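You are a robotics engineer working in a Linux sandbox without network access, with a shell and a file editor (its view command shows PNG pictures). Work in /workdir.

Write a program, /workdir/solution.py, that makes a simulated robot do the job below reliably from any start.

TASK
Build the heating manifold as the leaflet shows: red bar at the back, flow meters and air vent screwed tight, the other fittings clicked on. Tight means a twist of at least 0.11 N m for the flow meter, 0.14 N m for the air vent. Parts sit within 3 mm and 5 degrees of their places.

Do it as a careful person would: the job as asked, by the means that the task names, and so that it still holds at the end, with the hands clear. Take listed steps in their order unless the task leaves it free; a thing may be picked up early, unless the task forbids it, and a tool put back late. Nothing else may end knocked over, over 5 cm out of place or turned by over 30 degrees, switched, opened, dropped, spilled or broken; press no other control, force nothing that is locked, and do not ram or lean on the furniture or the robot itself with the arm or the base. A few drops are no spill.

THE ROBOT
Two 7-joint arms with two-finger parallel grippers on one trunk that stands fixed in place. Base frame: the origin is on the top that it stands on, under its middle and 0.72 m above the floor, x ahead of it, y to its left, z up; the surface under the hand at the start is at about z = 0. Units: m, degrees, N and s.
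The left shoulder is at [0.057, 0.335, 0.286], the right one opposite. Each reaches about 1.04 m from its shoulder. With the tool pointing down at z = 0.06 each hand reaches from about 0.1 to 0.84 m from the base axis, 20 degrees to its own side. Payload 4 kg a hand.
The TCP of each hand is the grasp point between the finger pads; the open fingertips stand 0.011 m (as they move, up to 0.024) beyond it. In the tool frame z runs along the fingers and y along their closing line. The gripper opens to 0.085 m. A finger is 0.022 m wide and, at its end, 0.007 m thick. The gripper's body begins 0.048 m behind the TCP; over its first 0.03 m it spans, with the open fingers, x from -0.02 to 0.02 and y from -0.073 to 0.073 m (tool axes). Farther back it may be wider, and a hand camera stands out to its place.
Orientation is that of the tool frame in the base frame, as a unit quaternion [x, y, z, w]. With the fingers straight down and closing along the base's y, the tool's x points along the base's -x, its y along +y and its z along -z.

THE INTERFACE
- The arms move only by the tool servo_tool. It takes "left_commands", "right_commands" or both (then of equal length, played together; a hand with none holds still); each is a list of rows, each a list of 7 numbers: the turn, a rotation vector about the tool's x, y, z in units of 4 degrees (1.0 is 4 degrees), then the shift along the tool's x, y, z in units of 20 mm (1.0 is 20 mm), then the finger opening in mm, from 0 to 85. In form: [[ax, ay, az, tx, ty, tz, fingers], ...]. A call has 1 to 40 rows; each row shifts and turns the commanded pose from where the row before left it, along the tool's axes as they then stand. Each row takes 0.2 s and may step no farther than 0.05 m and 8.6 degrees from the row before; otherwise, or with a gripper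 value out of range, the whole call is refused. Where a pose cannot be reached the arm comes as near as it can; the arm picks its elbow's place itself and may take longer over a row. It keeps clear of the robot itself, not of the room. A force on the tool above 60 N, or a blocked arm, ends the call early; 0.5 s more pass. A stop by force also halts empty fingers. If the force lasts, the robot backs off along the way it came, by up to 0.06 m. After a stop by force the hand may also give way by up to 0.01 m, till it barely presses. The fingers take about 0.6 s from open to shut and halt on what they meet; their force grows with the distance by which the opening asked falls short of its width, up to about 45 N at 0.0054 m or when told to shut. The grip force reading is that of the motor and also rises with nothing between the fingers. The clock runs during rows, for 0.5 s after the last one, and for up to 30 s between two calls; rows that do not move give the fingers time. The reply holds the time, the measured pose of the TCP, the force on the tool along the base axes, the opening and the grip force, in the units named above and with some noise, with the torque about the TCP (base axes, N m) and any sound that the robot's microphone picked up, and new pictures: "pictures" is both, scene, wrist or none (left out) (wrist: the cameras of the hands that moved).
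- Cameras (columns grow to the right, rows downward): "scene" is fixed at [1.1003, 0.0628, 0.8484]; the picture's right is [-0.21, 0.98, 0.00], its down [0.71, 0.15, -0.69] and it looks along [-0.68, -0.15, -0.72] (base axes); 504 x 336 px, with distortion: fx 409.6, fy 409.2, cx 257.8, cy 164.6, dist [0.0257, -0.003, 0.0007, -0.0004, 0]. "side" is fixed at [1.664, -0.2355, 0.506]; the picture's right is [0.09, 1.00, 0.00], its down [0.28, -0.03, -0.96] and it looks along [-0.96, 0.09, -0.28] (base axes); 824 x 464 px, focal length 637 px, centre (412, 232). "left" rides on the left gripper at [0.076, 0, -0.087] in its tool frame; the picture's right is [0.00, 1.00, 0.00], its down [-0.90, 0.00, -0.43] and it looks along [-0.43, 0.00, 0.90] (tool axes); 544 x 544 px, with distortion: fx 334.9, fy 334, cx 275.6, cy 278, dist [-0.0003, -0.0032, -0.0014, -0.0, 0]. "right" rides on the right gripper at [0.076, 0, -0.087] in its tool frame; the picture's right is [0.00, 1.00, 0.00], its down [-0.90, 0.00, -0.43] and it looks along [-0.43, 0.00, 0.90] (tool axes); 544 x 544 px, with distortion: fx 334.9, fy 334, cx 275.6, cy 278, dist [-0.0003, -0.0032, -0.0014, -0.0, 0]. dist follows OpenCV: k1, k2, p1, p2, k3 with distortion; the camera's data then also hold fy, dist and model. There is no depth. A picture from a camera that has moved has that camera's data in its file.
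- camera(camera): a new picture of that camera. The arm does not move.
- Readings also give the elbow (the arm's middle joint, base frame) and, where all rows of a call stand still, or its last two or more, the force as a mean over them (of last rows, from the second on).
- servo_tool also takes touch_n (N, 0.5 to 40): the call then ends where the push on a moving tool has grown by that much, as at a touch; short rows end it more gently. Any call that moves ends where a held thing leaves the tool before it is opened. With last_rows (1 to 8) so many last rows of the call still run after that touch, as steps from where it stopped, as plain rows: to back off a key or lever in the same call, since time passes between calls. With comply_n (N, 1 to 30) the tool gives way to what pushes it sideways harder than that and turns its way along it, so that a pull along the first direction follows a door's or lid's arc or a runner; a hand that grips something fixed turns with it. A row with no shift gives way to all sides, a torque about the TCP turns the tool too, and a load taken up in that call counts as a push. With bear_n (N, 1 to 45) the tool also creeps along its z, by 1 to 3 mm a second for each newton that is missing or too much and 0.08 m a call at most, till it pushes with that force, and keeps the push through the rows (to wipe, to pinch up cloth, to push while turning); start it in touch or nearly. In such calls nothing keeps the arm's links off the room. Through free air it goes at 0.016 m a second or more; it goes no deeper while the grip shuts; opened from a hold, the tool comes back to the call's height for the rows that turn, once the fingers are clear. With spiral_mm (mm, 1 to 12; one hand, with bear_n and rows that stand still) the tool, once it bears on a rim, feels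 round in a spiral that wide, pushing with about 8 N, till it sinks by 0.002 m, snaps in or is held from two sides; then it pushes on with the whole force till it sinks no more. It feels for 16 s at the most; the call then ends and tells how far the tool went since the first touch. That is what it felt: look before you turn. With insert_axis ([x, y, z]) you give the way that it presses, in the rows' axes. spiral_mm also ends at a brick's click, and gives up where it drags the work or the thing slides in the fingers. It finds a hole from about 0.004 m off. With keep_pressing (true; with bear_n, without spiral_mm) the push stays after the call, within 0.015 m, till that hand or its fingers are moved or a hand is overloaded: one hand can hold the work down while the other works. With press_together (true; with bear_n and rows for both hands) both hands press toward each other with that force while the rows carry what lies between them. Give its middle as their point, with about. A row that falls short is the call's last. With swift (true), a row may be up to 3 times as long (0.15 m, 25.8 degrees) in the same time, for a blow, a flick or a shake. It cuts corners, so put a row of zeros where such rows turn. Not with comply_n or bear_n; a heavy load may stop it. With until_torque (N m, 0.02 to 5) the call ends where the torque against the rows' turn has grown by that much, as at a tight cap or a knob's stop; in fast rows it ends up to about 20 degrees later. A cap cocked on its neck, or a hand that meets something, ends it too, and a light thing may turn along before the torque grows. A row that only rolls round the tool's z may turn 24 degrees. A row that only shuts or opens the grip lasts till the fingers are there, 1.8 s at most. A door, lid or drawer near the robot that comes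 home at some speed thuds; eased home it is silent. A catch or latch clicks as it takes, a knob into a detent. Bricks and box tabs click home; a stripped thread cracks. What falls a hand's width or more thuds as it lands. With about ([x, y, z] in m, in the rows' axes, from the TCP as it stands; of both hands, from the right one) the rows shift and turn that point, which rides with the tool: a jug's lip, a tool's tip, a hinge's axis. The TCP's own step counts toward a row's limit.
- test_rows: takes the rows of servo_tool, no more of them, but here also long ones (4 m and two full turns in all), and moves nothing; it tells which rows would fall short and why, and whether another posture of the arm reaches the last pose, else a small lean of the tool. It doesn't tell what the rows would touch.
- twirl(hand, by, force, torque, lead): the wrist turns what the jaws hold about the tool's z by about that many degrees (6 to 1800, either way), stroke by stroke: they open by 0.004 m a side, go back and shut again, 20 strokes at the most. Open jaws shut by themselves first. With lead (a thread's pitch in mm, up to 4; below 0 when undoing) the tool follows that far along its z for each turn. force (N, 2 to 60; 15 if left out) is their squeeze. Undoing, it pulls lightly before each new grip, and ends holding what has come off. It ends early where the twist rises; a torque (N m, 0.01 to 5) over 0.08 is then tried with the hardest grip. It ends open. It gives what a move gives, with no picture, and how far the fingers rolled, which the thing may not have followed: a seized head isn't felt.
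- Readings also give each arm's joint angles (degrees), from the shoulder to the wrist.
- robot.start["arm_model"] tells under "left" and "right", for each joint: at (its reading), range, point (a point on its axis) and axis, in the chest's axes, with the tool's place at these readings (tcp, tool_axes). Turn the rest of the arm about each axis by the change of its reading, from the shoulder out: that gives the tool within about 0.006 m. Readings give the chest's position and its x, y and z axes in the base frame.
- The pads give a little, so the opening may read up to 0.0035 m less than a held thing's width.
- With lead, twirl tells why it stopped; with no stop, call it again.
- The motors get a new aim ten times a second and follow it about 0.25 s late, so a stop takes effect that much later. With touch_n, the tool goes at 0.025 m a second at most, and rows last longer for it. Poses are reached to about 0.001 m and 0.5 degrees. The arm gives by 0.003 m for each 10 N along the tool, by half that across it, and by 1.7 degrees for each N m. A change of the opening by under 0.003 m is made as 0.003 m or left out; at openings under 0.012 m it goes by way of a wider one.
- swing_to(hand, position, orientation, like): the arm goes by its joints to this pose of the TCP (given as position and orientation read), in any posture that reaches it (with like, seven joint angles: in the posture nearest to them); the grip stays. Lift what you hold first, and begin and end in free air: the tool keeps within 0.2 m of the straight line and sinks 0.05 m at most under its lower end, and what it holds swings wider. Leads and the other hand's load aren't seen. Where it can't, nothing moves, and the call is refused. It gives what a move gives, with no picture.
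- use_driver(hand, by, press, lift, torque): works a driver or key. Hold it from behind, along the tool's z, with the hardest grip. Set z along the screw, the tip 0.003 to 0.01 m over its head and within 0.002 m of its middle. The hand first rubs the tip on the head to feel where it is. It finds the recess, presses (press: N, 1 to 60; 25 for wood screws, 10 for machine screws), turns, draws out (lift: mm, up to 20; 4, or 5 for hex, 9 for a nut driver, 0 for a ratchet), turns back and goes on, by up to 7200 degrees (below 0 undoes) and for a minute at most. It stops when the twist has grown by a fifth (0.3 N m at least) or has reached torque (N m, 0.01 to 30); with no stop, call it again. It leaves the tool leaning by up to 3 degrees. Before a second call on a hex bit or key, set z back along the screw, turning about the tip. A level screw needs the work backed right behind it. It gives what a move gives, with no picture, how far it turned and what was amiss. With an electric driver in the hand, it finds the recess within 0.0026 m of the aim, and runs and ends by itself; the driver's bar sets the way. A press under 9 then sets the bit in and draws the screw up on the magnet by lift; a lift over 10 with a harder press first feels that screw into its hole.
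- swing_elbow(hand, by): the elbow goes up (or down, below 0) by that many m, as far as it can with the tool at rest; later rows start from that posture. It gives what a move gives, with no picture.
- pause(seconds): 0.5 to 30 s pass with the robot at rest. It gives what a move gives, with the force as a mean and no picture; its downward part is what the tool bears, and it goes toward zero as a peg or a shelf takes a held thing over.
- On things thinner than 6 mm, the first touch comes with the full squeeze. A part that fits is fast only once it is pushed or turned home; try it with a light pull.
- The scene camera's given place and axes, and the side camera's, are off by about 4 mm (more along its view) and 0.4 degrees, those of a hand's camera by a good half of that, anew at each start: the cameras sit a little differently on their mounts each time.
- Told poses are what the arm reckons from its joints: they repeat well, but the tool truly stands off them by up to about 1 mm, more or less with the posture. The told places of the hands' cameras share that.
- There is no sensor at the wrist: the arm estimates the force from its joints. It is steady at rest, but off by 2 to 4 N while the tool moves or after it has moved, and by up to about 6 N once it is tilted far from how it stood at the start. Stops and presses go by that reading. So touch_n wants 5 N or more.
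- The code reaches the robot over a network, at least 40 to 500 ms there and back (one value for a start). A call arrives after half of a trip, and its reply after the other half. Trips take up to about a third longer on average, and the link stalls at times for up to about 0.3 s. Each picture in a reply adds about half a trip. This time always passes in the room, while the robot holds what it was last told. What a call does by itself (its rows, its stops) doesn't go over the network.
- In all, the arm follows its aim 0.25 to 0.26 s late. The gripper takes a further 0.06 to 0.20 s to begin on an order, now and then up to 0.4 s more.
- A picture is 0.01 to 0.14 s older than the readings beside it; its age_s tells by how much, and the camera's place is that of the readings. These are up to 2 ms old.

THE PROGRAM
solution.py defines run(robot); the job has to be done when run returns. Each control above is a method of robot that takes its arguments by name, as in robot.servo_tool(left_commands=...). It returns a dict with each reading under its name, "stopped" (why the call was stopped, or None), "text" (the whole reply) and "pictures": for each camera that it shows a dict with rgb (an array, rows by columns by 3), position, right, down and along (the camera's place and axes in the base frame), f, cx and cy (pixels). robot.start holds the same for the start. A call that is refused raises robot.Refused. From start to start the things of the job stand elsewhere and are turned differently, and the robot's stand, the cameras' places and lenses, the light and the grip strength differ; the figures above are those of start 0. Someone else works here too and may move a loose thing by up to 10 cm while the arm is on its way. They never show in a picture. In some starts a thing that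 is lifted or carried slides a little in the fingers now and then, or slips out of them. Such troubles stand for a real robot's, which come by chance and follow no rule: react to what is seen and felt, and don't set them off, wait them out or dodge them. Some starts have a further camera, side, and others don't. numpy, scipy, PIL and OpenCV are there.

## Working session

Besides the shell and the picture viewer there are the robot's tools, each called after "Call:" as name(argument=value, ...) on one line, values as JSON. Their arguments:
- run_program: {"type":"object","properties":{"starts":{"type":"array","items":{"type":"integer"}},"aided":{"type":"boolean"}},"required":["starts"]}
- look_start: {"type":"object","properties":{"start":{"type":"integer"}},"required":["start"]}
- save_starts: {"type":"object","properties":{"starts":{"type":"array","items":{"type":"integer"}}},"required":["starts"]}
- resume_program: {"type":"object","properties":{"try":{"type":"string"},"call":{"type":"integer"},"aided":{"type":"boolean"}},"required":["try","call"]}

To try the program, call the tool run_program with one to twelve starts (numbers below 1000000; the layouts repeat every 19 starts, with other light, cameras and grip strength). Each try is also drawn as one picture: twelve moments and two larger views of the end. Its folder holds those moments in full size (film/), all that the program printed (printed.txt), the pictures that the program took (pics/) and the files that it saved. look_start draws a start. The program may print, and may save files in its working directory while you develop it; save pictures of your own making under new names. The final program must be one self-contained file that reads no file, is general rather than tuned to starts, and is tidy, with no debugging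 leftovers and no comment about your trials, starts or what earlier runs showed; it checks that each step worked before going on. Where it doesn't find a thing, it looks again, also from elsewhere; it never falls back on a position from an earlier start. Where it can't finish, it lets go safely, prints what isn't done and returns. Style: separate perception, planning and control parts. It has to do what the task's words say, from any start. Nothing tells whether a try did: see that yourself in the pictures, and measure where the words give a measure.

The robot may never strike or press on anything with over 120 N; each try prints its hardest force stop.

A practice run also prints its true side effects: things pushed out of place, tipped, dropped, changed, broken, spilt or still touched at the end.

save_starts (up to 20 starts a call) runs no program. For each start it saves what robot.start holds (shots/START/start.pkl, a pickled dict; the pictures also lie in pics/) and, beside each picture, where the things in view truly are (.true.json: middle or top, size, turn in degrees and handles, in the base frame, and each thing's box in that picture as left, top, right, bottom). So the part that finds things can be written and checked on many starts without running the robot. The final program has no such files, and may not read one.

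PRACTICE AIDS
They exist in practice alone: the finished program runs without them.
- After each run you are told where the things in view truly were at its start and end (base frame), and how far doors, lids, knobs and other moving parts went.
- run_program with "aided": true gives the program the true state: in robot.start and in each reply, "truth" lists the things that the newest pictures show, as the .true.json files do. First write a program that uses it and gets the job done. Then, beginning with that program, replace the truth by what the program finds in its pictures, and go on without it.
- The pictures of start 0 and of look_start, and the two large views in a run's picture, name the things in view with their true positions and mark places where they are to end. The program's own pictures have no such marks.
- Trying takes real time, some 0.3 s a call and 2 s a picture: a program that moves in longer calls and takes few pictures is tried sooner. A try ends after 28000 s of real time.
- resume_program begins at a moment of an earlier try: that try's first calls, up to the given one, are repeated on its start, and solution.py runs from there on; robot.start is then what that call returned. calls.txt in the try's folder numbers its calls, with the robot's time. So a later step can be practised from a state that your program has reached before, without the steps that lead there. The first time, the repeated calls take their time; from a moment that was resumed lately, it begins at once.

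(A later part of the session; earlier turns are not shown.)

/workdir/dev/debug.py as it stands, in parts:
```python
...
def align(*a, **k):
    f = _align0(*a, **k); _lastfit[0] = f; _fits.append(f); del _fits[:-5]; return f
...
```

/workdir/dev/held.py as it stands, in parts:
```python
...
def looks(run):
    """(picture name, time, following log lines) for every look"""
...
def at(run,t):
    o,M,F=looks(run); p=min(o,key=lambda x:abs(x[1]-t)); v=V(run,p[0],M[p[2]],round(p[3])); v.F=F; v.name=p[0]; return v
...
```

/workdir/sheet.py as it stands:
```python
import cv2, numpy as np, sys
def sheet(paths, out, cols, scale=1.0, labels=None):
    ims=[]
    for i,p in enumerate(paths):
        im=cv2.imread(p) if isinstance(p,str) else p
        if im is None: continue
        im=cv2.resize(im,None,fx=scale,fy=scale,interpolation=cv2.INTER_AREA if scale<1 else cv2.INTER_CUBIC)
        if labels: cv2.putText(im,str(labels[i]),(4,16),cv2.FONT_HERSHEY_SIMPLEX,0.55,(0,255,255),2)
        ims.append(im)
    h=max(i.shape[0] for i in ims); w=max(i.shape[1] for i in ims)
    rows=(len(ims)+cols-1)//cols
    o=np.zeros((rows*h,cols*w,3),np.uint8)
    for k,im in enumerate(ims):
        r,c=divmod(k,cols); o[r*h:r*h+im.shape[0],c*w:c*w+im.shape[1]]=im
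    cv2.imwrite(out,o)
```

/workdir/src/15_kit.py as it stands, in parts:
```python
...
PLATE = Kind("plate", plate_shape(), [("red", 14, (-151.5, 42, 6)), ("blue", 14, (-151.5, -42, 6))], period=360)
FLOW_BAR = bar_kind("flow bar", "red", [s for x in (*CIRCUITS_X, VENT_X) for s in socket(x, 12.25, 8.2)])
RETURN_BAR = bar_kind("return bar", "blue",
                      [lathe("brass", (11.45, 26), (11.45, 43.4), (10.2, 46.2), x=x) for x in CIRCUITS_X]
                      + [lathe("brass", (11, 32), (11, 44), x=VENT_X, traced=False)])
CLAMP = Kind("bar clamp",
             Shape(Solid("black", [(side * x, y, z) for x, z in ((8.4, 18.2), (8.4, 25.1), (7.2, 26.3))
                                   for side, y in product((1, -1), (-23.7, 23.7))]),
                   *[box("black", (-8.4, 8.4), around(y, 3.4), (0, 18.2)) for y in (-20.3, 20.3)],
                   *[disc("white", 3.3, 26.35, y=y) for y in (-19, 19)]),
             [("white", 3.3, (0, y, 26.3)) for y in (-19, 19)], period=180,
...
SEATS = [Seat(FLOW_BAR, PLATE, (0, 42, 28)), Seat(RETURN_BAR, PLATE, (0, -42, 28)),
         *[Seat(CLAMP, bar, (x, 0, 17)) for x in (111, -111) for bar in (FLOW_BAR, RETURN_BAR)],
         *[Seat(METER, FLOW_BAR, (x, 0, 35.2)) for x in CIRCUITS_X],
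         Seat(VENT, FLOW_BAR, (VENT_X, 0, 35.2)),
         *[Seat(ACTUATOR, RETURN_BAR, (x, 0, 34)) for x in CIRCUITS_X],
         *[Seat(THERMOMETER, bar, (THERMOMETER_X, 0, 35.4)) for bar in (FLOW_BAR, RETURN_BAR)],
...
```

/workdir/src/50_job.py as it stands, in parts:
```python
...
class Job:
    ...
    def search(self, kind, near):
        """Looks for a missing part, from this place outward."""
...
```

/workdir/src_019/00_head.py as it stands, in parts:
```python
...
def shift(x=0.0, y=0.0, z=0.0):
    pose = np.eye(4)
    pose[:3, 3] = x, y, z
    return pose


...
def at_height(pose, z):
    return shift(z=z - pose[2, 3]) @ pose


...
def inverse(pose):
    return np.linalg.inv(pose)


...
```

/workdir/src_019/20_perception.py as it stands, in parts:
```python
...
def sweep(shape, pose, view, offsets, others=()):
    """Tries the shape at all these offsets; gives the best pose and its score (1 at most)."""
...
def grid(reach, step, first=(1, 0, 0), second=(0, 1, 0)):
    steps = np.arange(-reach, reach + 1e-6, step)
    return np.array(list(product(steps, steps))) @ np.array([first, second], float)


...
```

```bash
cd /workdir && cat src/30_planning.py src/40_control.py
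```

```text
# ======================================================================================
# Planning: which arm takes which part, with what grasp, and along which way
# ======================================================================================

DOWN = turn(y=180)          # the tool pointing straight down, closing along y
HIGH = 385.0                # a height of the TCP that clears the leaflet
ROLL_LIMIT = 160.0          # how far the last joint may be planned to turn
FINGER_ROOM = 16.0          # how much wider than a part the fingers open


@dataclass(eq=False)
class Part:
    kind: Kind
    pose: np.ndarray
    seat: Seat = None       # set once it is fitted

    @property
    def body(self):
        return self.kind.shape, self.pose


class Reach:
    """What one arm can reach, from the lengths of its links."""

    def __init__(self, start, side):
        model = start["arm_model"][side]
        points = np.array([*model["point"], model["tcp"]]) @ np.array(start["chest axes"]) + start["chest position"]
        self.shoulder, elbow, wrist, tcp = 1000 * points[[1, 3, 5, 7]]
        self.longest = np.linalg.norm(elbow - self.shoulder) + np.linalg.norm(wrist - elbow)
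        self.hand_length = np.linalg.norm(tcp - wrist)
        self.roll_sign = np.sign(np.dot(model["axis"][6], model["tool_axes"][2]))

    def to_wrist(self, tool):
        return tool[:3, 3] - self.hand_length * tool[:3, 2] - self.shoulder

    def margin(self, tool):
        """How far the wrist stays from being stretched out or folded in."""
        wrist = self.to_wrist(tool)
        return min(self.longest - np.linalg.norm(wrist), np.linalg.norm(wrist[:2]) - 270)

    def strain(self, tool):
        return max(0.0, 70 - self.margin(tool)) ** 2 / 100

    def nearest(self, tool):
        """This pose, moved level toward or away from the shoulder till it is in easy reach."""
        outward = unit(self.to_wrist(tool) * (1, 1, 0))
        moves = (shift(*outward * step) @ tool for step in sorted(range(-500, 500, 10), key=abs))
        return next((pose for pose in moves if self.margin(pose) > 25), tool)

    def twist(self, tool):
        """An angle that the last joint follows while the tool points more or less down."""
        return bearing(self.to_wrist(tool)) - bearing(tool[:, 1])


class Terrain:
    """A map of heights over the board. The room beyond the board counts as taken up to the
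    leaflet's top, and everything is widened by a margin."""
    CELL, CORNER, SIZE = 2.0, np.array([-700.0, -460.0]), (330, 660)

    def __init__(self, frame, parts, floor, margin):
        self.into = inverse(frame)
        self.heights = np.full(self.SIZE, HIGH - 60, np.float32)
        free = np.array([(BOARD_X[0] - 170, BOARD_Y[0] - 170), (BOARD_X[1] + 170, BOARD_Y[1] + 75)])
        cv2.rectangle(self.heights, *self.cells(free).tolist(), floor, -1)
        solids = [apply(self.into @ part.pose, solid.corners) for part in parts for solid in part.kind.shape.solids]
        for corners in sorted(solids, key=lambda corners: corners[:, 2].max()):
            cv2.fillConvexPoly(self.heights, cv2.convexHull(self.cells(corners)), max(floor, corners[:, 2].max()))
        width = 2 * int(margin / self.CELL) + 1
        self.heights = cv2.dilate(self.heights, cv2.getStructuringElement(cv2.MORPH_ELLIPSE, (width, width)))

    def cells(self, points):
        return np.round((points[:, :2] - self.CORNER) / self.CELL).astype(np.int32)

    def room(self, tool, points):
        """How far these points of the tool frame stay above everything."""
        points = apply(self.into @ tool, points)
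        column, row = np.clip(self.cells(points), 0, np.array(self.SIZE[::-1]) - 1).T
        return (points[:, 2] - self.heights[row, column]).min()


def hand_points(opening):
    return hand_shape(round(opening)).edges[::2, 0]


def straight_way(start, goal, spin):
    """Poses along the line from start to goal, turning by the spin about the vertical."""
    lean = rotation_between(start, turn(z=-spin) @ goal)
    count = int(max(np.linalg.norm((goal - start)[:2, 3]) / 20, abs(spin) / 7, np.linalg.norm(lean) / 4)) + 1
    poses = []
    for share in np.linspace(0, 1, count + 1):
        pose = turn(z=share * spin) @ start @ turn(*share * lean)
        pose[:3, 3] = (start + share * (goal - start))[:3, 3]
        poses.append(pose)
    return poses


def route(start, goal, spin, points, terrain):
    """Poses that lead up from the start and over to a place above the goal, with the given
    points of the hand and its load clear of the terrain."""
    poses = straight_way(start, goal, spin)
    needed = np.array([pose[2, 3] + max(0.0, 12 - terrain.room(pose, points)) for pose in poses])
    heights = np.minimum(np.maximum.accumulate(needed), np.maximum.accumulate(needed[::-1])[::-1])
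    heights = maximum_filter1d(heights, 3)
    rise = [at_height(start, z) for z in np.arange(heights[0], start[2, 3] + 3, -15)[::-1]]
    return rise + [at_height(pose, z) for pose, z in zip(poses, heights)]


def grasps(kind):
    """The ways to hold a part: the pose of the tool in the part's frame, and its lean."""
    for yaw, lean in product(range(0, 360, 180 if kind.period else 45), (0, 12, -12, 20, -20, 28, -28, 36, -36)):
        tilt = np.radians(abs(lean))
        depth = (kind.hold[2] - kind.tip_height - 10 * np.sin(tilt)) / np.cos(tilt) - fingertip_reach(kind.width)
        yield shift(*kind.hold) @ turn(z=yaw) @ DOWN @ turn(y=lean) @ shift(z=depth), lean


@dataclass
class Plan:
    arm: "Arm"
    part: Part
    grasp: np.ndarray       # the tool in the part's frame
    place: np.ndarray       # the part in its host's frame, as it is to end
    cost: float


def rank_parts(parts, targets, arms):
    """The parts in the order in which they suit the first target, with the others still to fill."""
    def strain(part, target):
        return min(sum(arm.reach.strain(shift(*pose[:3, 3]) @ shift(z=90) @ DOWN) for pose in (part.pose, target))
                   for arm in arms) + distance(part.pose, target) / 200
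    costs = np.array([[strain(part, target) for part in parts] for target in targets[:len(parts)]])
    best = linear_sum_assignment(costs)[1][0]
    return [parts[i] for i in sorted(range(len(parts)), key=lambda i: (i != best, costs[0, i]))]


def plans(part, seat, host_pose, arms, terrain):
    """The ways to bring a part to its seat, the easiest first."""
    kind, options = part.kind, []
    for arm, (grasp, lean), yaw in product(arms, grasps(kind), range(0, 360, kind.period or 45)):
        place = shift(*seat.place) @ turn(z=yaw)
        ends = part.pose @ grasp, host_pose @ place @ grasp
        rolls = [arm.roll_at(end) for end in ends]
        above = [shift(z=70) @ end for end in ends]
        if max(map(abs, rolls)) > ROLL_LIMIT or min(map(arm.reach.margin, above)) < 8:
            continue
        askew = abs(np.sin(np.radians(bearing((place @ grasp)[:, 1]) - 90)))
        cost = (sum(map(arm.reach.strain, above)) + 4 * abs(lean) + 40 * askew + 30 * (yaw != 0)
                + sum(abs(roll) for roll in rolls) / 20 + 12 * arm.parked)
        options.append(Plan(arm, part, grasp, place, cost))
    points = hand_points(kind.width + FINGER_ROOM)
    for plan in sorted(options, key=lambda plan: plan.cost):
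        if all(terrain.room(pose @ plan.grasp, points) > 0 for pose in (part.pose, host_pose @ plan.place)):
            yield plan


# ======================================================================================
# Control: moving one arm, and what it feels, hears and sees
# ======================================================================================

class Mishap(Exception):
    """A step did not work as planned."""


class Arm:
    STIFFNESS = 3.3         # N for each mm that the aim lies beyond the tool
    MAX_ROWS = 40

    def __init__(self, robot, side):
        self.robot, self.side = robot, side
        self.reach = Reach(robot.start, side)
        self.mount = None   # the correction of its camera's place, once that is measured
        self.parked = False
        self._read(robot.start)
        self.opening = min(self.gap, 85.0)

    def _read(self, reply):
        self.reply = reply
        self.pose = pose_of(1000 * np.array(reply[f"{self.side}_position"]),
                            Rotation.from_quat(reply[f"{self.side}_orientation"]).as_matrix())
        self.gap = 1000 * reply[f"{self.side}_finger_gap"]
        self.load = reply[f"{self.side}_contact_force"][2]
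        self.roll = self.reach.roll_sign * reply[f"{self.side}_joint angles"][6]

    def _call(self, control, **arguments):
        """Gives the reason why the call ended early, if it did."""
        try:
            self._read(control(**arguments))
        except self.robot.Refused as refusal:
            raise Mishap(f"the {self.side} arm refused: {refusal}") from refusal
        return self.reply["stopped"]

    def _servo(self, rows, **options):
        return self._call(self.robot.servo_tool, **{f"{self.side}_commands": rows}, **options)

    def _rows(self, poses, step):
        rows, last = [], self.pose
        for pose in poses:
            rotation = rotation_between(last, pose)
            count = int(max(distance(last, pose) / step, np.linalg.norm(rotation) / 8)) + 1
            for k in range(count):
                axes = (last @ turn(*rotation * k / count))[:3, :3]
                rows.append([*rotation / count / 4, *(pose - last)[:3, 3] @ axes / count / 20, self.opening])
            last = pose
        return np.array(rows).tolist()

    def _still(self, count):
        return [[0.0] * 6 + [float(self.opening)]] * count

    def heard(self, sound):
        return any(sound in line for line in self.reply["text"].splitlines() if "heard" in line)

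    def holds(self, kind):
        return self.opening == 0 and abs(self.gap - kind.width) < 3.5

    def is_at(self, pose, length, angle):
        return distance(self.pose, pose) < length and np.linalg.norm(rotation_between(self.pose, pose)) < angle

    def roll_at(self, tool):
        """About where the last joint would stand with the tool there."""
        return wrap(self.roll + self.reach.twist(tool) - self.reach.twist(self.pose))

    def spin(self, start, goal):
        """The turn about the vertical from start to goal that keeps the last joint within its range."""
        swing = wrap(bearing(self.reach.to_wrist(goal)) - bearing(self.reach.to_wrist(start)))
        return swing - (self.roll_at(goal) - self.roll_at(start))

    def follow(self, poses, step=35.0):
        """Moves through these poses in free air."""
        for path in (poses, poses[-1:]):
            rows = self._rows(path, step) + self._still(2)
            for first in range(0, len(rows), self.MAX_ROWS):
                if self._servo(rows[first:first + self.MAX_ROWS]):
                    raise Mishap(f"the {self.side} arm was stopped: {self.reply['stopped']}")
            if self.is_at(poses[-1], 5.0, 2.0):
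                return
        raise Mishap(f"the {self.side} arm fell short of its aim")

    def lower(self, goal, step=5.0, touch=7.0):
        """Lines up over the goal and goes straight down to it; tells whether it met something."""
        above = at_height(goal, max(self.pose[2, 3] - 1.5, goal[2, 3]))
        length = distance(self.pose, above) + distance(above, goal)
        rows = self._rows([above, above, goal], max(step, length / 30))
        return bool(self._servo(rows + self._still(1), touch_n=touch))

    def nudge(self, x=0.0, y=0.0, z=0.0, step=1.0):
        """Shifts the aim slowly, whatever the tool may be pressing on."""
        return self._servo(self._rows([shift(x, y, z) @ self.pose], step) + self._still(2))

    def press(self, force, lowest):
        """Pushes down harder and harder till something snaps in; tells whether it did. Gives up
        at this force, or where the tool has sunk to the lowest height."""
        snapped = self.heard("snap")
        for _ in range(12):
            if snapped or self.load > force - 1.5 or self.pose[2, 3] < lowest:
                break
            stopped = self.nudge(z=-np.clip(force - self.load, 4, 11) / self.STIFFNESS)
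            snapped = self.heard("snap")
            if stopped:
                break
        self.ease()
        return snapped

    def ease(self):
        """Takes nearly all of the push off."""
        for _ in range(3):
            if self.load > 7:
                self.nudge(z=self.load / self.STIFFNESS, step=4.0)

    def feel_in(self, force):
        """Feels round in a spiral for the hole under the held part, and pushes it in."""
        self._servo(self._still(2), bear_n=force, spiral_mm=4, insert_axis=(-self.pose[2, :3]).tolist())
        snapped = self.heard("snap")
        self.ease()
        return snapped

    def set_fingers(self, opening):
        if opening != self.opening:
            self.opening = float(opening)
            self._servo(self._still(1))

    def twirl(self, by, torque):
        """Screws in what is between the fingers; gives how far they rolled and whether it is tight."""
        self._call(self.robot.twirl, hand=self.side, by=by, force=45, torque=torque, lead=THREAD_PITCH)
        self.opening = min(self.gap, 85.0)
        return self.reply.get("fingers rolled", 0.0), "torque asked for" in self.reply["text"]

    def raise_elbow(self):
        self._call(self.robot.swing_elbow, hand=self.side, by=0.3)

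    def look(self):
        self._servo(self._still(1), pictures="wrist")
        mount = np.eye(4) if self.mount is None else self.mount
        return View(self.reply["pictures"][self.side], mount, [(hand_shape(round(self.gap)), self.pose)])
```

```bash
cd /workdir && cat src/50_job.py
```

```text
# ======================================================================================
# The job
# ======================================================================================

class Job:
    ATTEMPTS = 5

    def __init__(self, robot):
        self.robot = robot
        self.arms = [Arm(robot, side) for side in ("left", "right")]
        self.frame = None       # the plate's frame as first seen, brought down to the table
        self.parts = []
        self.held = None        # the part in the working hand, and the grasp on it
        self.grasp = None

    # ---- what is known -------------------------------------------------------------

    def host(self, seat):
        return next(part for part in self.parts if part.kind is seat.host)

    def target(self, seat):
        return self.host(seat).pose @ shift(*seat.place)

    def loose(self, kind):
        return [part for part in self.parts if part.kind is kind and not part.seat]

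    def open_seats(self):
        return [seat for seat in SEATS if all(part.seat is not seat for part in self.parts)]

    def neighbours(self, part):
        return [other.body for other in self.parts if other is not part and distance(other.pose, part.pose) < 330]

    def terrain(self, without=None, floor=BOARD_TOP + METER.shape.height + 2, margin=16):
        return Terrain(self.frame, [part for part in self.parts if part is not without], floor, margin)

    # ---- getting about -------------------------------------------------------------

    def fly(self, arm, goal):
        """Goes to a pose by way of the free air above everything."""
        start, end = (at_height(pose, max(HIGH, pose[2, 3])) for pose in (arm.pose, goal))
        arm.follow([start, *straight_way(start, end, arm.spin(start, end)), end, goal])

    def travel(self, arm, goal):
        """Goes to a place above the goal, no higher than the things on the way call for."""
        points = hand_points(arm.gap if self.held else arm.opening)
        if self.held:
            points = np.r_[points, apply(inverse(self.grasp), self.held.kind.shape.corners)]
        arm.follow(route(arm.pose, goal, arm.spin(arm.pose, goal), points, self.terrain(self.held)))

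    def pointing_down(self, arm, position, roll):
        """The pose at this position with the tool down and the last joint at this angle."""
        pose = shift(*position) @ DOWN
        return shift(*position) @ turn(z=arm.roll_at(pose) - roll) @ DOWN

    def over_board(self, arm, x, y, z):
        """The pose nearest to this place of the board, closing across the bars."""
        poses = [arm.reach.nearest(self.frame @ shift(x, y, z) @ turn(z=yaw) @ DOWN) for yaw in (0, 180)]
        return min(poses, key=lambda pose: abs(arm.roll_at(pose)))

    def doorway(self, arm):
        """Where an arm comes down over the board and goes up from it."""
        def awkwardness(x):
            return abs(np.linalg.norm((apply(self.frame, (x, -90, 0)) - arm.reach.shoulder)[:2]) - 470)
        return self.over_board(arm, min(range(-350, 300, 25), key=awkwardness), -90, 260)

    def park(self, arm):
        if arm.parked:
            return
        if arm.mount is not None:
            self.travel(arm, self.doorway(arm))
        shoulder = arm.reach.shoulder
        position = shoulder[0] + 320, shoulder[1] + 270 * np.sign(shoulder[1]), HIGH
        self.fly(arm, self.pointing_down(arm, position, np.clip(arm.roll, -90, 90)))
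        arm.parked = True

    def use(self, arm):
        """Makes this the working arm, with the other out of the way."""
        for other in self.arms:
            if other is not arm:
                self.park(other)
        if arm.parked:
            self.fly(arm, self.doorway(arm))
            arm.parked = False
        if arm.mount is None:
            self.calibrate(arm)

    # ---- looking -------------------------------------------------------------------

    def overviews(self):
        """Views of the whole table: from the fixed cameras, then from the hands."""
        for camera in ("scene", "side"):
            if camera in self.robot.start["pictures"]:
                yield View(self.robot.camera(camera=camera)["pictures"][camera])
        for arm in self.arms:
            for x, y in product((550, 330), (300, 100, -100)):
                pose = self.pointing_down(arm, (x, y * np.sign(arm.reach.shoulder[1]), HIGH), 0)
                arm.parked = False
                self.fly(arm, arm.reach.nearest(pose))
                yield arm.look()
            self.park(arm)

    def find_plate(self):
        for arm in self.arms:
            self.park(arm)
        for view in self.overviews():
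            for pose in detect(PLATE, [view], Area(np.eye(4), (0, 1000), (-750, 750)), BOARD_TOP):
                self.parts.append(Part(PLATE, pose))
                self.frame = shift(*pose[:2, 3]) @ turn(z=bearing(pose[:, 0]))
                return
        raise Mishap("the plate is nowhere to be seen")

    def calibrate(self, arm):
        plate = self.parts[0]
        spot = min((apply(self.frame, (x, -50, 240)) for x in range(-130, 120, 20)),
                   key=lambda spot: arm.reach.strain(shift(*spot) @ DOWN))
        views = []
        for drop, rolls in ((0, (-120, -40, 40, 120)), (100, (120, 40, -40, -120))):
            for roll in rolls:
                self.travel(arm, self.pointing_down(arm, spot - (0, 0, drop), roll))
                views.append(arm.look())
        arm.mount, plate.pose = calibrate(PLATE, plate.pose, views)
        if arm.mount is None:
            raise Mishap(f"the {arm.side} camera could not be checked against the plate")

    def views_from(self, places, height=260):
        """Pictures from above these places of the board, each by the arm that gets there best."""
        def taker(place):
            pose = self.frame @ shift(*place, height) @ DOWN
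            return min(self.arms, key=lambda arm: arm.reach.strain(pose) + 12 * arm.parked)
        views = []
        for arm, place in sorted(((taker(place), place) for place in places), key=lambda job: (job[0].parked, job[0].side)):
            self.use(arm)
            arm.set_fingers(85)
            self.travel(arm, self.over_board(arm, *place, height))
            views.append(arm.look())
        return views

    def missing(self, kind):
        return sum(seat.kind is kind for seat in self.open_seats()) - len(self.loose(kind))

    def note_parts(self, kind, views, level):
        """Adds the parts of a kind that these views show and that are not known yet."""
        known = [part.body for part in self.parts]
        poses = detect(kind, views, Area(self.frame, BOARD_X, BOARD_Y), level, known)
        self.parts += [Part(kind, pose) for pose in poses[:self.missing(kind)]]

    def survey(self):
        views = self.views_from([(x, -75) for x in (-340, -130, 80, 290)])
        for kind in dict.fromkeys(seat.kind for seat in SEATS):
            self.note_parts(kind, views, BOARD_TOP + kind.raised)

    def search(self, kind, near):
        """Looks for a missing part, from this place outward."""
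        near = apply(inverse(self.frame), near[:3, 3])[:2]
        places = sorted(product((-380, -250, -120, 10, 140, 270), (-170, -20)), key=lambda place: np.linalg.norm(place - near))
        views = []
        for place in [near, *places]:
            views = views[-2:] + self.views_from([place], 220)
            self.note_parts(kind, views, BOARD_TOP + kind.raised)
            if not self.missing(kind):
                return
        raise Mishap(f"the {kind.name} is nowhere to be seen")

    def look_again(self, part, views, reach=12):
        pose = locate(part.kind, part.pose, views, self.neighbours(part), reach, may_turn=not part.seat)
        if pose is None:
            raise Mishap(f"the {part.kind.name} is not where it was")
        part.pose = pose

    def measure_saddles(self, plan):
        """Locates the plate from where the bar is to go: the bar will hide the saddles."""
        arm, plate, views = plan.arm, self.parts[0], []
        tool = at_height(plate.pose @ plan.place @ plan.grasp, 160)
        arm.set_fingers(85)
        for along in (-90, 70):
            self.travel(arm, arm.reach.nearest(shift(*along * plate.pose[:3, 0]) @ tool))
            views.append(arm.look())
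        self.look_again(plate, views, reach=4)

    def check_grasp(self, arm, view):
        """Makes sure that the part is still in the hand and notes how it sits; gives how far it has slid."""
        part = self.held
        if not arm.holds(part.kind):
            raise Mishap(f"the {part.kind.name} is not in the fingers")
        expected = arm.pose @ inverse(self.grasp)
        part.pose = locate_held(part.kind, expected, view, arm.pose)
        self.grasp = inverse(part.pose) @ arm.pose
        return distance(expected, part.pose)

    # ---- the steps of fitting one part ---------------------------------------------

    def choose(self, seat):
        kind = seat.kind
        targets = [self.target(other) for other in self.open_seats() if other.kind is kind]
        for part in rank_parts(self.loose(kind), targets, self.arms):
            terrain = self.terrain(part, floor=BOARD_TOP, margin=2)
            for plan in plans(part, seat, self.host(seat).pose, self.arms, terrain):
                return plan
        raise Mishap(f"no {kind.name} can be reached")

    def pick(self, plan):
        arm, part = plan.arm, plan.part
        arm.set_fingers(part.kind.width + FINGER_ROOM)
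        self.travel(arm, part.pose @ plan.grasp)
        self.look_again(part, [arm.look()])
        if arm.lower(part.pose @ plan.grasp):
            raise Mishap(f"the fingers met something beside the {part.kind.name}")
        self.look_again(part, [arm.look()], reach=4)
        error = (part.pose @ plan.grasp - arm.pose)[:2, 3]
        if np.linalg.norm(error) > 0.8:
            arm.nudge(*error)
        arm.set_fingers(0)
        if not arm.holds(part.kind):
            raise Mishap(f"the fingers missed the {part.kind.name}")
        part.pose = locate_gripped(part.kind, part.pose, arm.look())
        self.held, self.grasp = part, inverse(part.pose) @ arm.pose

    def carry(self, plan, seat):
        """Brings the held part to just above its seat."""
        arm, host, kind = plan.arm, self.host(seat), seat.kind
        goal = host.pose @ plan.place @ self.grasp
        aside = -40 * unit(goal[:3, 0] * (1, 1, 0)) * (host.kind is not PLATE)
        self.travel(arm, shift(*aside) @ goal)
        view = arm.look()
        self.check_grasp(arm, view)
        if host.kind is not PLATE:
            self.look_again(host, [view], reach=3)
        self.travel(arm, host.pose @ plan.place @ self.grasp)
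        for _ in range(4):
            if arm.lower(shift(z=kind.entry + 6) @ host.pose @ plan.place @ self.grasp):
                raise Mishap(f"the {kind.name} met something above its seat")
            if self.check_grasp(arm, arm.look()) < 1:
                return

    def insert(self, plan, seat, touch):
        """Lowers the held part till it bears; gives how far it then stands above its seat."""
        plan.arm.lower(shift(z=-4) @ self.host(seat).pose @ plan.place @ self.grasp, step=2, touch=touch)
        return self.height_over_seat(plan.arm, seat)

    def height_over_seat(self, arm, seat):
        """Reckoned at the pads, as the part may have swung between them."""
        return apply(arm.pose @ inverse(self.grasp), seat.kind.hold)[2] - apply(self.target(seat), seat.kind.hold)[2]

    def set_down(self, plan, seat):
        if self.insert(plan, seat, touch=9) > 3.5:
            plan.arm.feel_in(15)
        if self.height_over_seat(plan.arm, seat) > 3.5:
            raise Mishap(f"the {seat.kind.name} did not go down into its saddles")

    def press_in_fingers(self, arm, seat):
        return arm.press(46, lowest=arm.pose[2, 3] - self.height_over_seat(arm, seat) - 3)

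    def press_on_top(self, plan, seat):
        """For a part that is in its socket but takes more force than the pads can pass on."""
        arm, part = plan.arm, plan.part
        self.let_go(arm)
        tool = pose_of(apply(part.pose, (0, 0, part.kind.shape.height)), arm.pose[:3, :3]) @ shift(z=-fingertip_reach(0))
        arm.follow([at_height(arm.pose, tool[2, 3] + 10), shift(z=10) @ tool])
        arm.set_fingers(0)
        arm.lower(shift(z=-12) @ tool, step=2)
        return arm.press(54, lowest=arm.pose[2, 3] - part.kind.entry)

    def click_on(self, plan, seat):
        arm, kind = plan.arm, seat.kind
        if self.insert(plan, seat, touch=7) < kind.travel + 4 and self.press_in_fingers(arm, seat):
            return
        self.check_grasp(arm, arm.look())
        if arm.feel_in(20) or self.press_in_fingers(arm, seat):
            return
        self.check_grasp(arm, arm.look())
        if self.height_over_seat(arm, seat) > min(kind.travel + 3, kind.entry - 3) or not self.press_on_top(plan, seat):
            raise Mishap(f"the {kind.name} did not click")

    def screw_in(self, plan, seat):
        arm, kind = plan.arm, seat.kind
        if self.insert(plan, seat, touch=6) > kind.travel + 3:
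            arm.feel_in(10)
        if self.height_over_seat(arm, seat) > kind.travel + 3:
            raise Mishap(f"the {kind.name} did not enter its socket")
        turned = 0.0
        for _ in range(4):
            rolled, tight = arm.twirl(1500, kind.torque)
            turned += rolled
            if tight:
                return
        raise Mishap(f"the {kind.name} did not come tight")

    def let_go(self, arm):
        arm.ease()
        if self.held:
            self.held.pose = arm.pose @ inverse(self.grasp)
            arm.set_fingers(self.held.kind.width + 12)
        self.held = None

    def inspect(self, plan, seat):
        arm, part, host = plan.arm, plan.part, self.host(seat)
        part.pose = host.pose @ plan.place
        self.travel(arm, shift(z=30) @ part.pose @ plan.grasp)
        arm.set_fingers(part.kind.width + 12)
        if seat.kind.fastening == "screw":
            arm.raise_elbow()
        self.look_again(part, [arm.look()], reach=4)
        if distance(part.pose, host.pose @ plan.place) > 2.8:
            raise Mishap(f"the {seat.kind.name} does not sit in its place")
        part.seat = seat

    def back_off(self, arm):
        """Lifts the hand clear; a part that is still in its fingers stays there."""
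        arm.ease()
        if self.held:
            self.held.pose = arm.pose @ inverse(self.grasp)
        if not (self.held and arm.holds(self.held.kind)):
            self.held = None
            arm.set_fingers(min(85, arm.gap + 12))
        arm.follow([shift(z=30) @ arm.pose], step=10)

    def fit(self, seat):
        fasten = {"rest": self.set_down, "click": self.click_on, "screw": self.screw_in}[seat.kind.fastening]
        plan = None
        for _ in range(self.ATTEMPTS):
            try:
                if plan:
                    self.back_off(plan.arm)
                if plan and not self.held:
                    lost, plan = plan.part, None
                    self.parts.remove(lost)
                    self.search(seat.kind, lost.pose)
                if not self.loose(seat.kind):
                    self.search(seat.kind, self.frame)
                if not self.held:
                    plan = self.choose(seat)
                    self.use(plan.arm)
                    if seat.host is PLATE:
                        self.measure_saddles(plan)
                    self.pick(plan)
                self.carry(plan, seat)
                fasten(plan, seat)
                self.let_go(plan.arm)
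                self.inspect(plan, seat)
                return
            except Mishap as mishap:
                print(f"{seat}: {mishap}")
        raise Mishap(f"gave up on the {seat}")

    def build(self):
        self.find_plate()
        self.survey()
        self.assemble()

    def assemble(self):
        for seat in self.open_seats():
            self.fit(seat)
        for arm in self.arms:
            self.park(arm)


def run(robot):
    job = Job(robot)
    try:
        job.build()
    except Mishap as mishap:
        print(mishap)
```

```bash
cd /workdir && cat dev/debug.py dev/f.sh dev/held.py dev/resume.py
```

```text
# ---------------- dev instrumentation ----------------
import time as _time, traceback as _tb, pickle as _pickle
np.set_printoptions(precision=1, suppress=True, linewidth=200)
_J = [None]
def _b(p):
    j = _J[0]
    q = p if j is None or j.frame is None else inverse(j.frame) @ p
    return q
def _f(p):
    q = _b(p); s = 1 if q[2, 2] > 0 else -1
    return f"({q[0,3]:.1f},{q[1,3]:.1f},{q[2,3]:.1f}|{wrap(bearing(q[:,1])-90):.1f}|{np.degrees(q[0,2])*s:.1f},{np.degrees(q[1,2])*s:.1f})"
def _now():
    j = _J[0]
    return max(a.reply['time'] for a in j.arms) if j else 0
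def _truth(kind, pose):
    j = _J[0]; rep = max((a.reply for a in j.arms), key=lambda r: r['time'])
    t = rep.get('truth')
    if not t: return ''
    t = [x for x in t if x['name'] == kind.name]
    if not t: return ''
    c = apply(pose, (-32.2, 0, 20) if 'bar' in kind.name and kind is not CLAMP else (0, 0, kind.shape.height / 2))
    x = min(t, key=lambda x: np.linalg.norm(1000 * np.array(x['centre']) - c))
    return f" err{(c - 1000*np.array(x['centre'])) @ j.frame[:3,:3]} tilt {x['tilt']}"
_servo0 = Arm._servo
def _extra(rep):
    return ' | '.join(x for x in rep['text'].split('\n') if x and not x.startswith(('left_', 'right_', 'time', 'chest', 'left joints', 'right joints', 'pictures'))).replace("the commanded pose now lies on the row's line, as far along as the tool got", '').replace('the force on the tool changed by as much as was asked', 'TOUCH')
def _show(a, tag):
    l = a.reply; R = np.eye(3) if _J[0].frame is None else _J[0].frame[:3, :3]
    print(f"    {a.side[0]} t{l['time']:.0f} {tag} {_f(a.pose)} F{np.array(l[a.side+'_contact_force'])@R} g{a.gap:.1f} q{np.round(l[a.side+'_joint angles']).astype(int)} {_extra(l)}")
def _servo(self, rows, **kw):
    r = _servo0(self, rows, **kw); _show(self, f"{len(rows)}r " + ','.join(kw)); return r
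Arm._servo = _servo
_tw0 = Arm.twirl
def _tw(self, *a, **k):
    r = _tw0(self, *a, **k); _show(self, f'twirl {r}'); return r
Arm.twirl = _tw
_align0 = align
_lastfit = [None]; _fits = []
def align(*a, **k):
    f = _align0(*a, **k); _lastfit[0] = f; _fits.append(f); del _fits[:-5]; return f
_loc0 = locate
def locate(kind, pose, views, *a, **k):
    p = _loc0(kind, pose, views, *a, **k); f = _lastfit[0]
    print(f"  LOC {kind.name} {_f(f.pose)} d{(_b(f.pose)-_b(pose))[:3,3]} s{f.support:.2f}{_truth(kind, f.pose)}"); return p
_lh0 = locate_held
def locate_held(kind, pose, view, tool, *a, **k):
    del _fits[:]
    p = _lh0(kind, pose, view, tool, *a, **k); slid = distance(p, pose) > 1
    print(f"  HELD {kind.name} {'SLID' if slid else ''} {_f(p)} d{(p-pose)[:3,3]@tool[:3,:3]} rot{rotation_between(pose,p)@(pose[:3,:3].T@tool[:3,:3])}{_truth(kind, p)} s", *[f"{f.support:.2f}" for f in _fits]); return p
_lg0 = locate_gripped
def locate_gripped(kind, pose, view):
    p = _lg0(kind, pose, view); print(f"  GRIP {kind.name} {_f(p)} d{(_b(p)-_b(pose))[:3,3]} s{_lastfit[0].support:.2f}{_truth(kind, p)}"); return p
_det0 = detect
def detect(kind, *a, **k):
    t = _time.process_time(); r = _det0(kind, *a, **k); print(f"  DET {kind.name} {_time.process_time()-t:.1f}s", *[_f(p) for p in r]); return r
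_cal0 = calibrate
def calibrate(*a, **k):
    r = _cal0(*a, **k); m = _lastfit[0].mount; print('  CAL', np.round(m[:3, 3], 2).tolist(), np.round(rotation_between(np.eye(4), m), 2).tolist(), _f(r[1]), f"s{_lastfit[0].support:.2f}"); return r
_fit0 = Job.fit
def _fit(self, seat):
    print(f"== {seat} t{_now():.1f} real {_time.time()-_T0:.0f}")
    _pickle.dump(dict(frame=self.frame.tolist(), parts=[(p.kind.name, p.pose.tolist(), SEATS.index(p.seat) if p.seat else None) for p in self.parts],
        arms=[(None if a.mount is None else a.mount.tolist(), a.parked, a.opening) for a in self.arms]), open(f'state_{_now():.1f}.pkl', 'wb'))
    return _fit0(self, seat)
Job.fit = _fit
_ch0 = Job.choose
def _ch(self, *a):
    p = _ch0(self, *a); print(f"  PLAN {p.arm.side} part{_f(p.part.pose)} tool{_f(p.part.pose @ p.grasp)} place yaw {bearing(p.place[:,0]):.0f} cost {p.cost:.0f}"); return p
Job.choose = _ch
_mi0 = Mishap.__init__
def _mi(self, *a):
    print('!! MISHAP', *a, f't{_now():.0f}'); _mi0(self, *a)
Mishap.__init__ = _mi
_ji0 = Job.__init__
def _ji(self, robot):
    _ji0(self, robot); _J[0] = self
Job.__init__ = _ji
_run0 = run
_T0 = _time.time()
_STATE = None
def _resume(self):
    kinds = {s.kind.name: s.kind for s in SEATS}; kinds['plate'] = PLATE
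    self.frame = np.array(_STATE['frame'])
    self.parts = [Part(kinds[n], np.array(p), None if i is None else SEATS[i]) for n, p, i in _STATE['parts']]
    for a, (m, parked, opening) in zip(self.arms, _STATE['arms']):
        a.mount = None if m is None else np.array(m); a.parked = parked; a.opening = opening
    self.assemble()
def run(robot):
    if _STATE: Job.build = _resume
    try: _run0(robot)
    except Exception: print(_tb.format_exc())
    print(' ' * 1500 + '\n' + f"END t{_now():.0f} real {_time.time()-_T0:.0f} cpu {_time.process_time():.0f} open {len(_J[0].open_seats())}")
f () 
{ 
    awk -v a=$2 -v b=$3 '{ if (match($0,/ t[0-9]+/)) t=substr($0,RSTART+2,RLENGTH-2)+0; if (t>=a && t<=b) print }' runs/$1/printed.txt | sed 's/q\[[^]]*\]//; s/the commanded pose is now the measured one//' | cut -c1-${4:-190}
}
exec(open('/workdir/dev/pv.py').read())
import re
KINDS={s.kind.name:s.kind for s in SEATS}
def nums(s): return [float(x) for x in re.findall(r'-?\d+\.?\d*',s)]
def cases(run):
    """first HELD look of every carry, and the others: (kind, prior pose, view, true z)"""
    L=open(f'/workdir/runs/{run}/printed.txt').read().split('\n')
    pics=sorted(os.path.basename(p)[:-4] for p in glob.glob(f'/workdir/runs/{run}/pics/*.png'))
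    pics=[p for p in pics if not p.startswith('000') and ('left' in p or 'right' in p)]
    k=-1; M={}; F=None
    for l in L:
        if 'DET plate' in l and F is None:
            n=nums(l.split('s (')[1]); F=shift(n[0],n[1])@turn(z=n[3])
        if 'r pictures' in l: k+=1; side=l.strip()[0]; gap=float(re.search(r' g([\d.]+)',l).group(1))
        if 'CAL' in l: n=nums(l); M[side]=shift(*n[:3])@turn(*n[3:6])
        if 'HELD' in l:
            name=l.split('HELD ')[1].split('(')[0].replace('SLID','').strip(); kind=KINDS[name]
            n=nums(l[l.index('('):]); v=V(run,pics[k],M[side],round(gap))
            p=F@shift(*n[:3])@turn(x=-n[5],y=n[4])@turn(z=n[3])
            T=v.tool[:3,:3]; d=T@np.array(n[6:9]); r=T@np.array(n[9:12])
            q=turn(*-r)@p; q[:3,3]=p[:3,3]-d
            err=np.array(n[12:15]) if 'err' in l else np.full(3,np.nan)
            yield kind,q,v,F,p[:3,3]-F[:3,:3]@err,pics[k],l
def looks(run):
    """(picture name, time, following log lines) for every look"""
    L=open(f'/workdir/runs/{run}/printed.txt').read().split('\n')
    pics=sorted(os.path.basename(p)[:-4] for p in glob.glob(f'/workdir/runs/{run}/pics/*.png'))
    pics=[p for p in pics if not p.startswith('000') and ('left' in p or 'right' in p)]
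    pics.sort(key=lambda p:int(p.split('_')[0]))
    out=[]; M={}; F=None
    for l in L:
        if 'DET plate' in l and F is None and 's (' in l:
            n=nums(l.split('s (')[1]); F=shift(n[0],n[1])@turn(z=n[3])
        if 'r pictures' in l: side=l.strip()[0]; out.append((pics[len(out)],float(re.search(r' t(\d+)',l).group(1)),side,float(re.search(r' g([\d.]+)',l).group(1))))
        if 'CAL' in l: n=nums(l); M[side]=shift(*n[:3])@turn(*n[3:6])
    return out,M,F
def at(run,t):
    o,M,F=looks(run); p=min(o,key=lambda x:abs(x[1]-t)); v=V(run,p[0],M[p[2]],round(p[3])); v.F=F; v.name=p[0]; return v
def plain(v,s=1): return draw(v,[],s)
"""usage: resume.py RUN TIME -> appends the state at that time to solution.py, prints the call number"""
import sys,glob,pickle,os
run=glob.glob(f'/workdir/runs/{int(sys.argv[1]):03d}_*')[0]; t=float(sys.argv[2])
fs=glob.glob(run+'/**/state_*.pkl',recursive=True)
f=min(fs,key=lambda f:abs(float(os.path.basename(f)[6:-4])-t)); t=float(os.path.basename(f)[6:-4])
calls=[l.split() for l in open(run+'/calls.txt') if l[0].isdigit()]
c=min(calls,key=lambda c:abs(float(c[1])-t))
os.system('sh /workdir/build.sh')
open('/workdir/solution.py','a').write(f"\n_STATE = {pickle.load(open(f,'rb'))!r}\n")
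print(run.replace('/workdir/',''),'call',c,'state',t)
```

```bash
cd /workdir && cat dev/pv.py dev/snaps.py; ls runs | tail -20; ls runs/020_start9; ls shots/0 shots/0/pics; cat start0/pics/000_left.json; tail -5 runs/020_start9/printed.txt | cut -c1-200
```

```text
import sys,json,pickle,glob,os,time
sys.path.insert(0,'/workdir')
from sheet import sheet
for f in sorted(glob.glob('/workdir/src/*.py')): exec(compile(open(f).read(),f,'exec'))
np.set_printoptions(precision=2,suppress=True,linewidth=170)
def loadpic(path):
    d=json.load(open(path.replace('.png','.json'))); d['rgb']=cv2.imread(path)[:,:,::-1].copy(); return d
def draw(view,items,s=2,others=()):
    im=cv2.resize((255*(view.rgb.clip(0,255)[:,:,::-1]/255)**0.8).astype(np.uint8),None,fx=s,fy=s,interpolation=cv2.INTER_CUBIC)
    for shape,pose in items:
        pts,n,c=outline(shape,pose,view,[o for o in list(items)+list(others) if o[1] is not pose])
        if not len(pts): continue
        off=measure_edges(view,pts,n,c,2)[0]
        for p,o in zip(view.project(pts)[0],off):
            cv2.circle(im,tuple(((p+.5)*s*4-2).astype(int)),4,(0,255,0) if abs(o)<1 else (255,0,255),-1,cv2.LINE_AA,2)
    return im
CAM=pose_of((76,0,-87),np.array([[0,1,0],[-0.9032,0,-0.4293],[-0.4293,0,0.9032]]).T)
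def board_of(n):
    t=[t for t in json.load(open(f'/workdir/shots/{n}/pics/000_scene.true.json'))['things'] if t['name']=='flow bar'][0]
    return shift(t['centre'][0]*1000,t['centre'][1]*1000,0)@turn(z=t['yaw'])@shift(32.2,128)
def V(run,n,M=np.eye(4),gap=85):
    p=loadpic(f'/workdir/runs/{run}/pics/{n}.png'); v=View(p,M); v.tool=v.told@inverse(CAM); v.blockers=[(hand_shape(gap),v.tool)]; return v
import sys,re,glob
for f in sorted(glob.glob(f'/workdir/runs/{int(sys.argv[1]):03d}_*/printed.txt')):
    out={}; last=0; kind=None
    for l in open(f):
        if l.startswith('=='): kind=l[3:].split(' at x')[0]
        m=re.search(r'F\[([^\]]*)\]',l)
        if m:
            fz=float(m.group(1).split()[2])
            if 'snap' in l: out.setdefault(kind,[]).append(f'{last:.0f}-{fz:.0f}')
            last=fz
    print(f.split('/')[-2], *[f'{k.split()[-1]}:'+','.join(v) for k,v in out.items()])
016_start4
017_start4
018_start2
018_start4
019_start0
019_start16
019_start2
019_start4
020_start1
020_start10
020_start12
020_start13
020_start14
020_start3
020_start30
020_start5
020_start6
020_start7
020_start8
020_start9
calls.txt
film
film.png
pics
printed.txt
solution.py
state_1038.1.pkl
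state_1080.7.pkl
state_134.2.pkl
state_188.8.pkl
state_226.8.pkl
state_272.3.pkl
state_318.0.pkl
state_361.1.pkl
state_408.6.pkl
state_532.9.pkl
state_658.1.pkl
state_783.1.pkl
state_910.2.pkl
shots/0:
pics
start.pkl

shots/0/pics:
000_left.json
000_left.png
000_left.true.json
000_right.json
000_right.png
000_right.true.json
000_scene.json
000_scene.png
000_scene.true.json
000_side.json
000_side.png
000_side.true.json
{"position": [0.3409, 0.1958, 0.4375], "right": [-0.0013, 1.0, -0.0009], "down": [0.9029, 0.0015, 0.43], "along": [0.43, -0.0002, -0.9029], "f": 334.9, "cx": 275.6, "cy": 278.0, "fy": 334.0, "dist": [-0.0003, -0.0032, -0.0014, -0.0, 0], "model": "radial", "age_s": 0.046}valve actuator at x = -25 mm on the return bar: the valve actuator met something above its seat
!! MISHAP gave up on the valve actuator at x = -25 mm on the return bar t1235
gave up on the valve actuator at x = -25 mm on the return bar
                                                                                                                                                                                                        
END t1235 real 2016 cpu 28 open 7
```

View /workdir/start0/pics/000_scene.png

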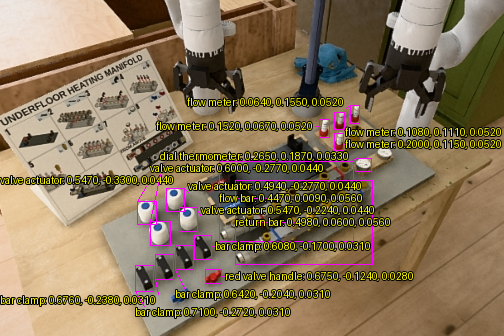

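```bash
cd /workdir && cp -r src src_020 && cat > dev/t1.py <<'E'
exec(open('/workdir/dev/held.py').read())
for run in ['020_start1','020_start3','020_start5','020_start6','020_start7','020_start10','020_start12','020_start14','020_start30']:
    o,M,F=looks(run)
    L=open(f'/workdir/runs/{run}/printed.txt').read().split('\n')
    # inspection looks after each clamp: fit plate, bars and clamps separately in the same view
    ts=[]
    seat=None
    for i,l in enumerate(L):
        if l.startswith('=='): 
            if seat and 'clamp' in seat: ts.append((seat,last))
            seat=l
        if 'r pictures' in l: last=float(re.search(r' t(\d+)',l).group(1))
    print(run)
    for k,(seat,t) in enumerate(ts):
        v=at(run,t); P=at_height(F,18)
        s=SEATS[2+k]
        bodies=[(FLOW_BAR.shape,P@shift(0,42,28)),(RETURN_BAR.shape,P@shift(0,-42,28))]
        cl=[(CLAMP.shape,P@shift(q.place[0],42 if q.host is FLOW_BAR else -42,45)) for q in SEATS[2:3+k]]
        p0,_=sweep(PLATE.shape,P,v,grid(14,1),bodies+cl); d=p0@inverse(P)
        bodies=[(a,d@b) for a,b in bodies]; cl=[(a,d@b) for a,b in cl]
        fp=align(PLATE.shape,p0,[v],[5,5,0,0,0,1],bodies+cl)
        out=f'  {t:.0f} plate s{fp.support:.2f}'
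        for n,(sh,po) in zip(['flow','ret','clamp'],bodies+cl[-1:]):
            f=align(sh,po,[v],[3,3,0,0,0,0.01],[(PLATE.shape,fp.pose)]+[b for b in bodies+cl if b[1] is not po])
            out+=f' | {n} {(inverse(fp.pose)@f.pose)[:2,3]} s{f.support:.2f}'
        print(out)
E
python dev/t1.py
```

```text
020_start1
  322 plate s0.71 | flow [-0.29 41.12] s0.61 | ret [  0.12 -44.55] s0.68 | clamp [111.18  42.08] s0.82
  384 plate s0.73 | flow [-0.07 40.42] s0.67 | ret [  0.06 -42.78] s0.60 | clamp [111.12 -41.9 ] s0.81
  436 plate s0.71 | flow [ 0.23 42.71] s0.59 | ret [  0.28 -42.27] s0.56 | clamp [-110.64   42.08] s0.87
  499 plate s0.72 | flow [ 0.28 42.53] s0.53 | ret [  0.55 -41.45] s0.58 | clamp [-110.78  -41.9 ] s0.90
020_start3
  333 plate s0.72 | flow [ 0.12 41.76] s0.78 | ret [  0.27 -42.86] s0.70 | clamp [111.24  42.03] s0.85
  387 plate s0.77 | flow [ 0.05 41.92] s0.74 | ret [  0.15 -42.42] s0.56 | clamp [111.03 -41.98] s0.80
  440 plate s0.66 | flow [ 0.57 41.53] s0.79 | ret [  0.58 -43.03] s0.55 | clamp [-110.67   41.97] s0.90
  495 plate s0.75 | flow [ 0.31 41.93] s0.62 | ret [  0.32 -41.04] s0.59 | clamp [-110.71  -41.99] s0.89
020_start5
  281 plate s0.71 | flow [ 0.21 42.09] s0.71 | ret [  0.33 -42.45] s0.62 | clamp [111.21  41.88] s0.78
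  328 plate s0.69 | flow [ 0.   42.21] s0.73 | ret [  0.14 -42.3 ] s0.46 | clamp [111.17 -42.04] s0.83
  375 plate s0.70 | flow [ 0.56 41.55] s0.61 | ret [  0.56 -42.66] s0.58 | clamp [-110.77   42.04] s0.81
  421 plate s0.72 | flow [ 0.61 41.78] s0.53 | ret [  0.8  -42.34] s0.59 | clamp [-110.57  -42.03] s0.87
020_start6
  309 plate s0.67 | flow [-0.32 42.28] s0.76 | ret [ -0.24 -42.58] s0.64 | clamp [110.81  42.21] s0.90
  358 plate s0.74 | flow [-1.   42.34] s0.72 | ret [ -1.45 -42.3 ] s0.56 | clamp [111.22 -41.9 ] s0.81
  423 plate s0.66 | flow [-0.43 41.13] s0.70 | ret [ -1.43 -43.33] s0.57 | clamp [-110.61   41.97] s0.83
  473 plate s0.63 | flow [-0.52 41.74] s0.62 | ret [ -1.04 -42.38] s0.57 | clamp [-110.55  -41.92] s0.88
020_start7
  273 plate s0.69 | flow [ 0.47 41.38] s0.65 | ret [  0.45 -43.33] s0.62 | clamp [111.34  42.06] s0.79
  322 plate s0.71 | flow [ 0.3  41.17] s0.70 | ret [  0.43 -42.61] s0.44 | clamp [111.21 -41.89] s0.79
  365 plate s0.70 | flow [ 1.17 41.81] s0.57 | ret [  0.33 -41.8 ] s0.59 | clamp [-110.47   42.13] s0.86
  413 plate s0.73 | flow [ 0.83 42.59] s0.55 | ret [  0.37 -41.04] s0.51 | clamp [-110.54  -41.94] s0.87
020_start10
  291 plate s0.72 | flow [ 0.05 41.12] s0.82 | ret [ -0.05 -43.18] s0.64 | clamp [111.18  41.75] s0.79
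  335 plate s0.70 | flow [-0.01 41.21] s0.75 | ret [ -0.11 -42.68] s0.59 | clamp [111.24 -42.07] s0.79
  386 plate s0.71 | flow [ 0.58 41.52] s0.79 | ret [  0.35 -41.97] s0.65 | clamp [-110.57   41.75] s0.85
  438 plate s0.70 | flow [ 0.46 41.8 ] s0.66 | ret [  0.47 -41.69] s0.58 | clamp [-110.6   -42.09] s0.90
020_start12
  338 plate s0.74 | flow [-0.28 41.52] s0.76 | ret [  0.02 -42.27] s0.65 | clamp [111.1   41.96] s0.83
  390 plate s0.79 | flow [-0.36 41.63] s0.73 | ret [  0.03 -42.35] s0.55 | clamp [111.18 -42.01] s0.89
  438 plate s0.65 | flow [ 0.34 41.27] s0.73 | ret [  0.56 -43.27] s0.64 | clamp [-110.62   41.96] s0.89
  487 plate s0.70 | flow [ 0.06 41.65] s0.58 | ret [  0.73 -42.6 ] s0.59 | clamp [-110.53  -41.99] s0.89
020_start14
  271 plate s0.73 | flow [-0.24 41.68] s0.82 | ret [ -0.94 -41.88] s0.64 | clamp [111.63  42.01] s0.81
  318 plate s0.77 | flow [-0.43 41.9 ] s0.74 | ret [ -1.11 -41.87] s0.65 | clamp [111.46 -42.01] s0.80
  376 plate s0.68 | flow [-0.24 41.92] s0.72 | ret [ -1.01 -41.69] s0.56 | clamp [-110.62   42.05] s0.88
  427 plate s0.70 | flow [ 0.11 41.5 ] s0.61 | ret [ -0.83 -42.36] s0.62 | clamp [-110.57  -41.9 ] s0.89
020_start30
  275 plate s0.68 | flow [-0.04 41.24] s0.79 | ret [  0.2  -42.55] s0.65 | clamp [111.24  41.97] s0.84
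  319 plate s0.74 | flow [-0.14 41.21] s0.72 | ret [  0.12 -42.18] s0.65 | clamp [111.21 -41.95] s0.85
  362 plate s0.69 | flow [ 0.27 41.99] s0.74 | ret [  0.66 -42.58] s0.61 | clamp [-110.58   41.97] s0.89
  412 plate s0.75 | flow [ 0.27 41.8 ] s0.58 | ret [  0.13 -42.14] s0.66 | clamp [-110.74  -41.9 ] s0.89
```

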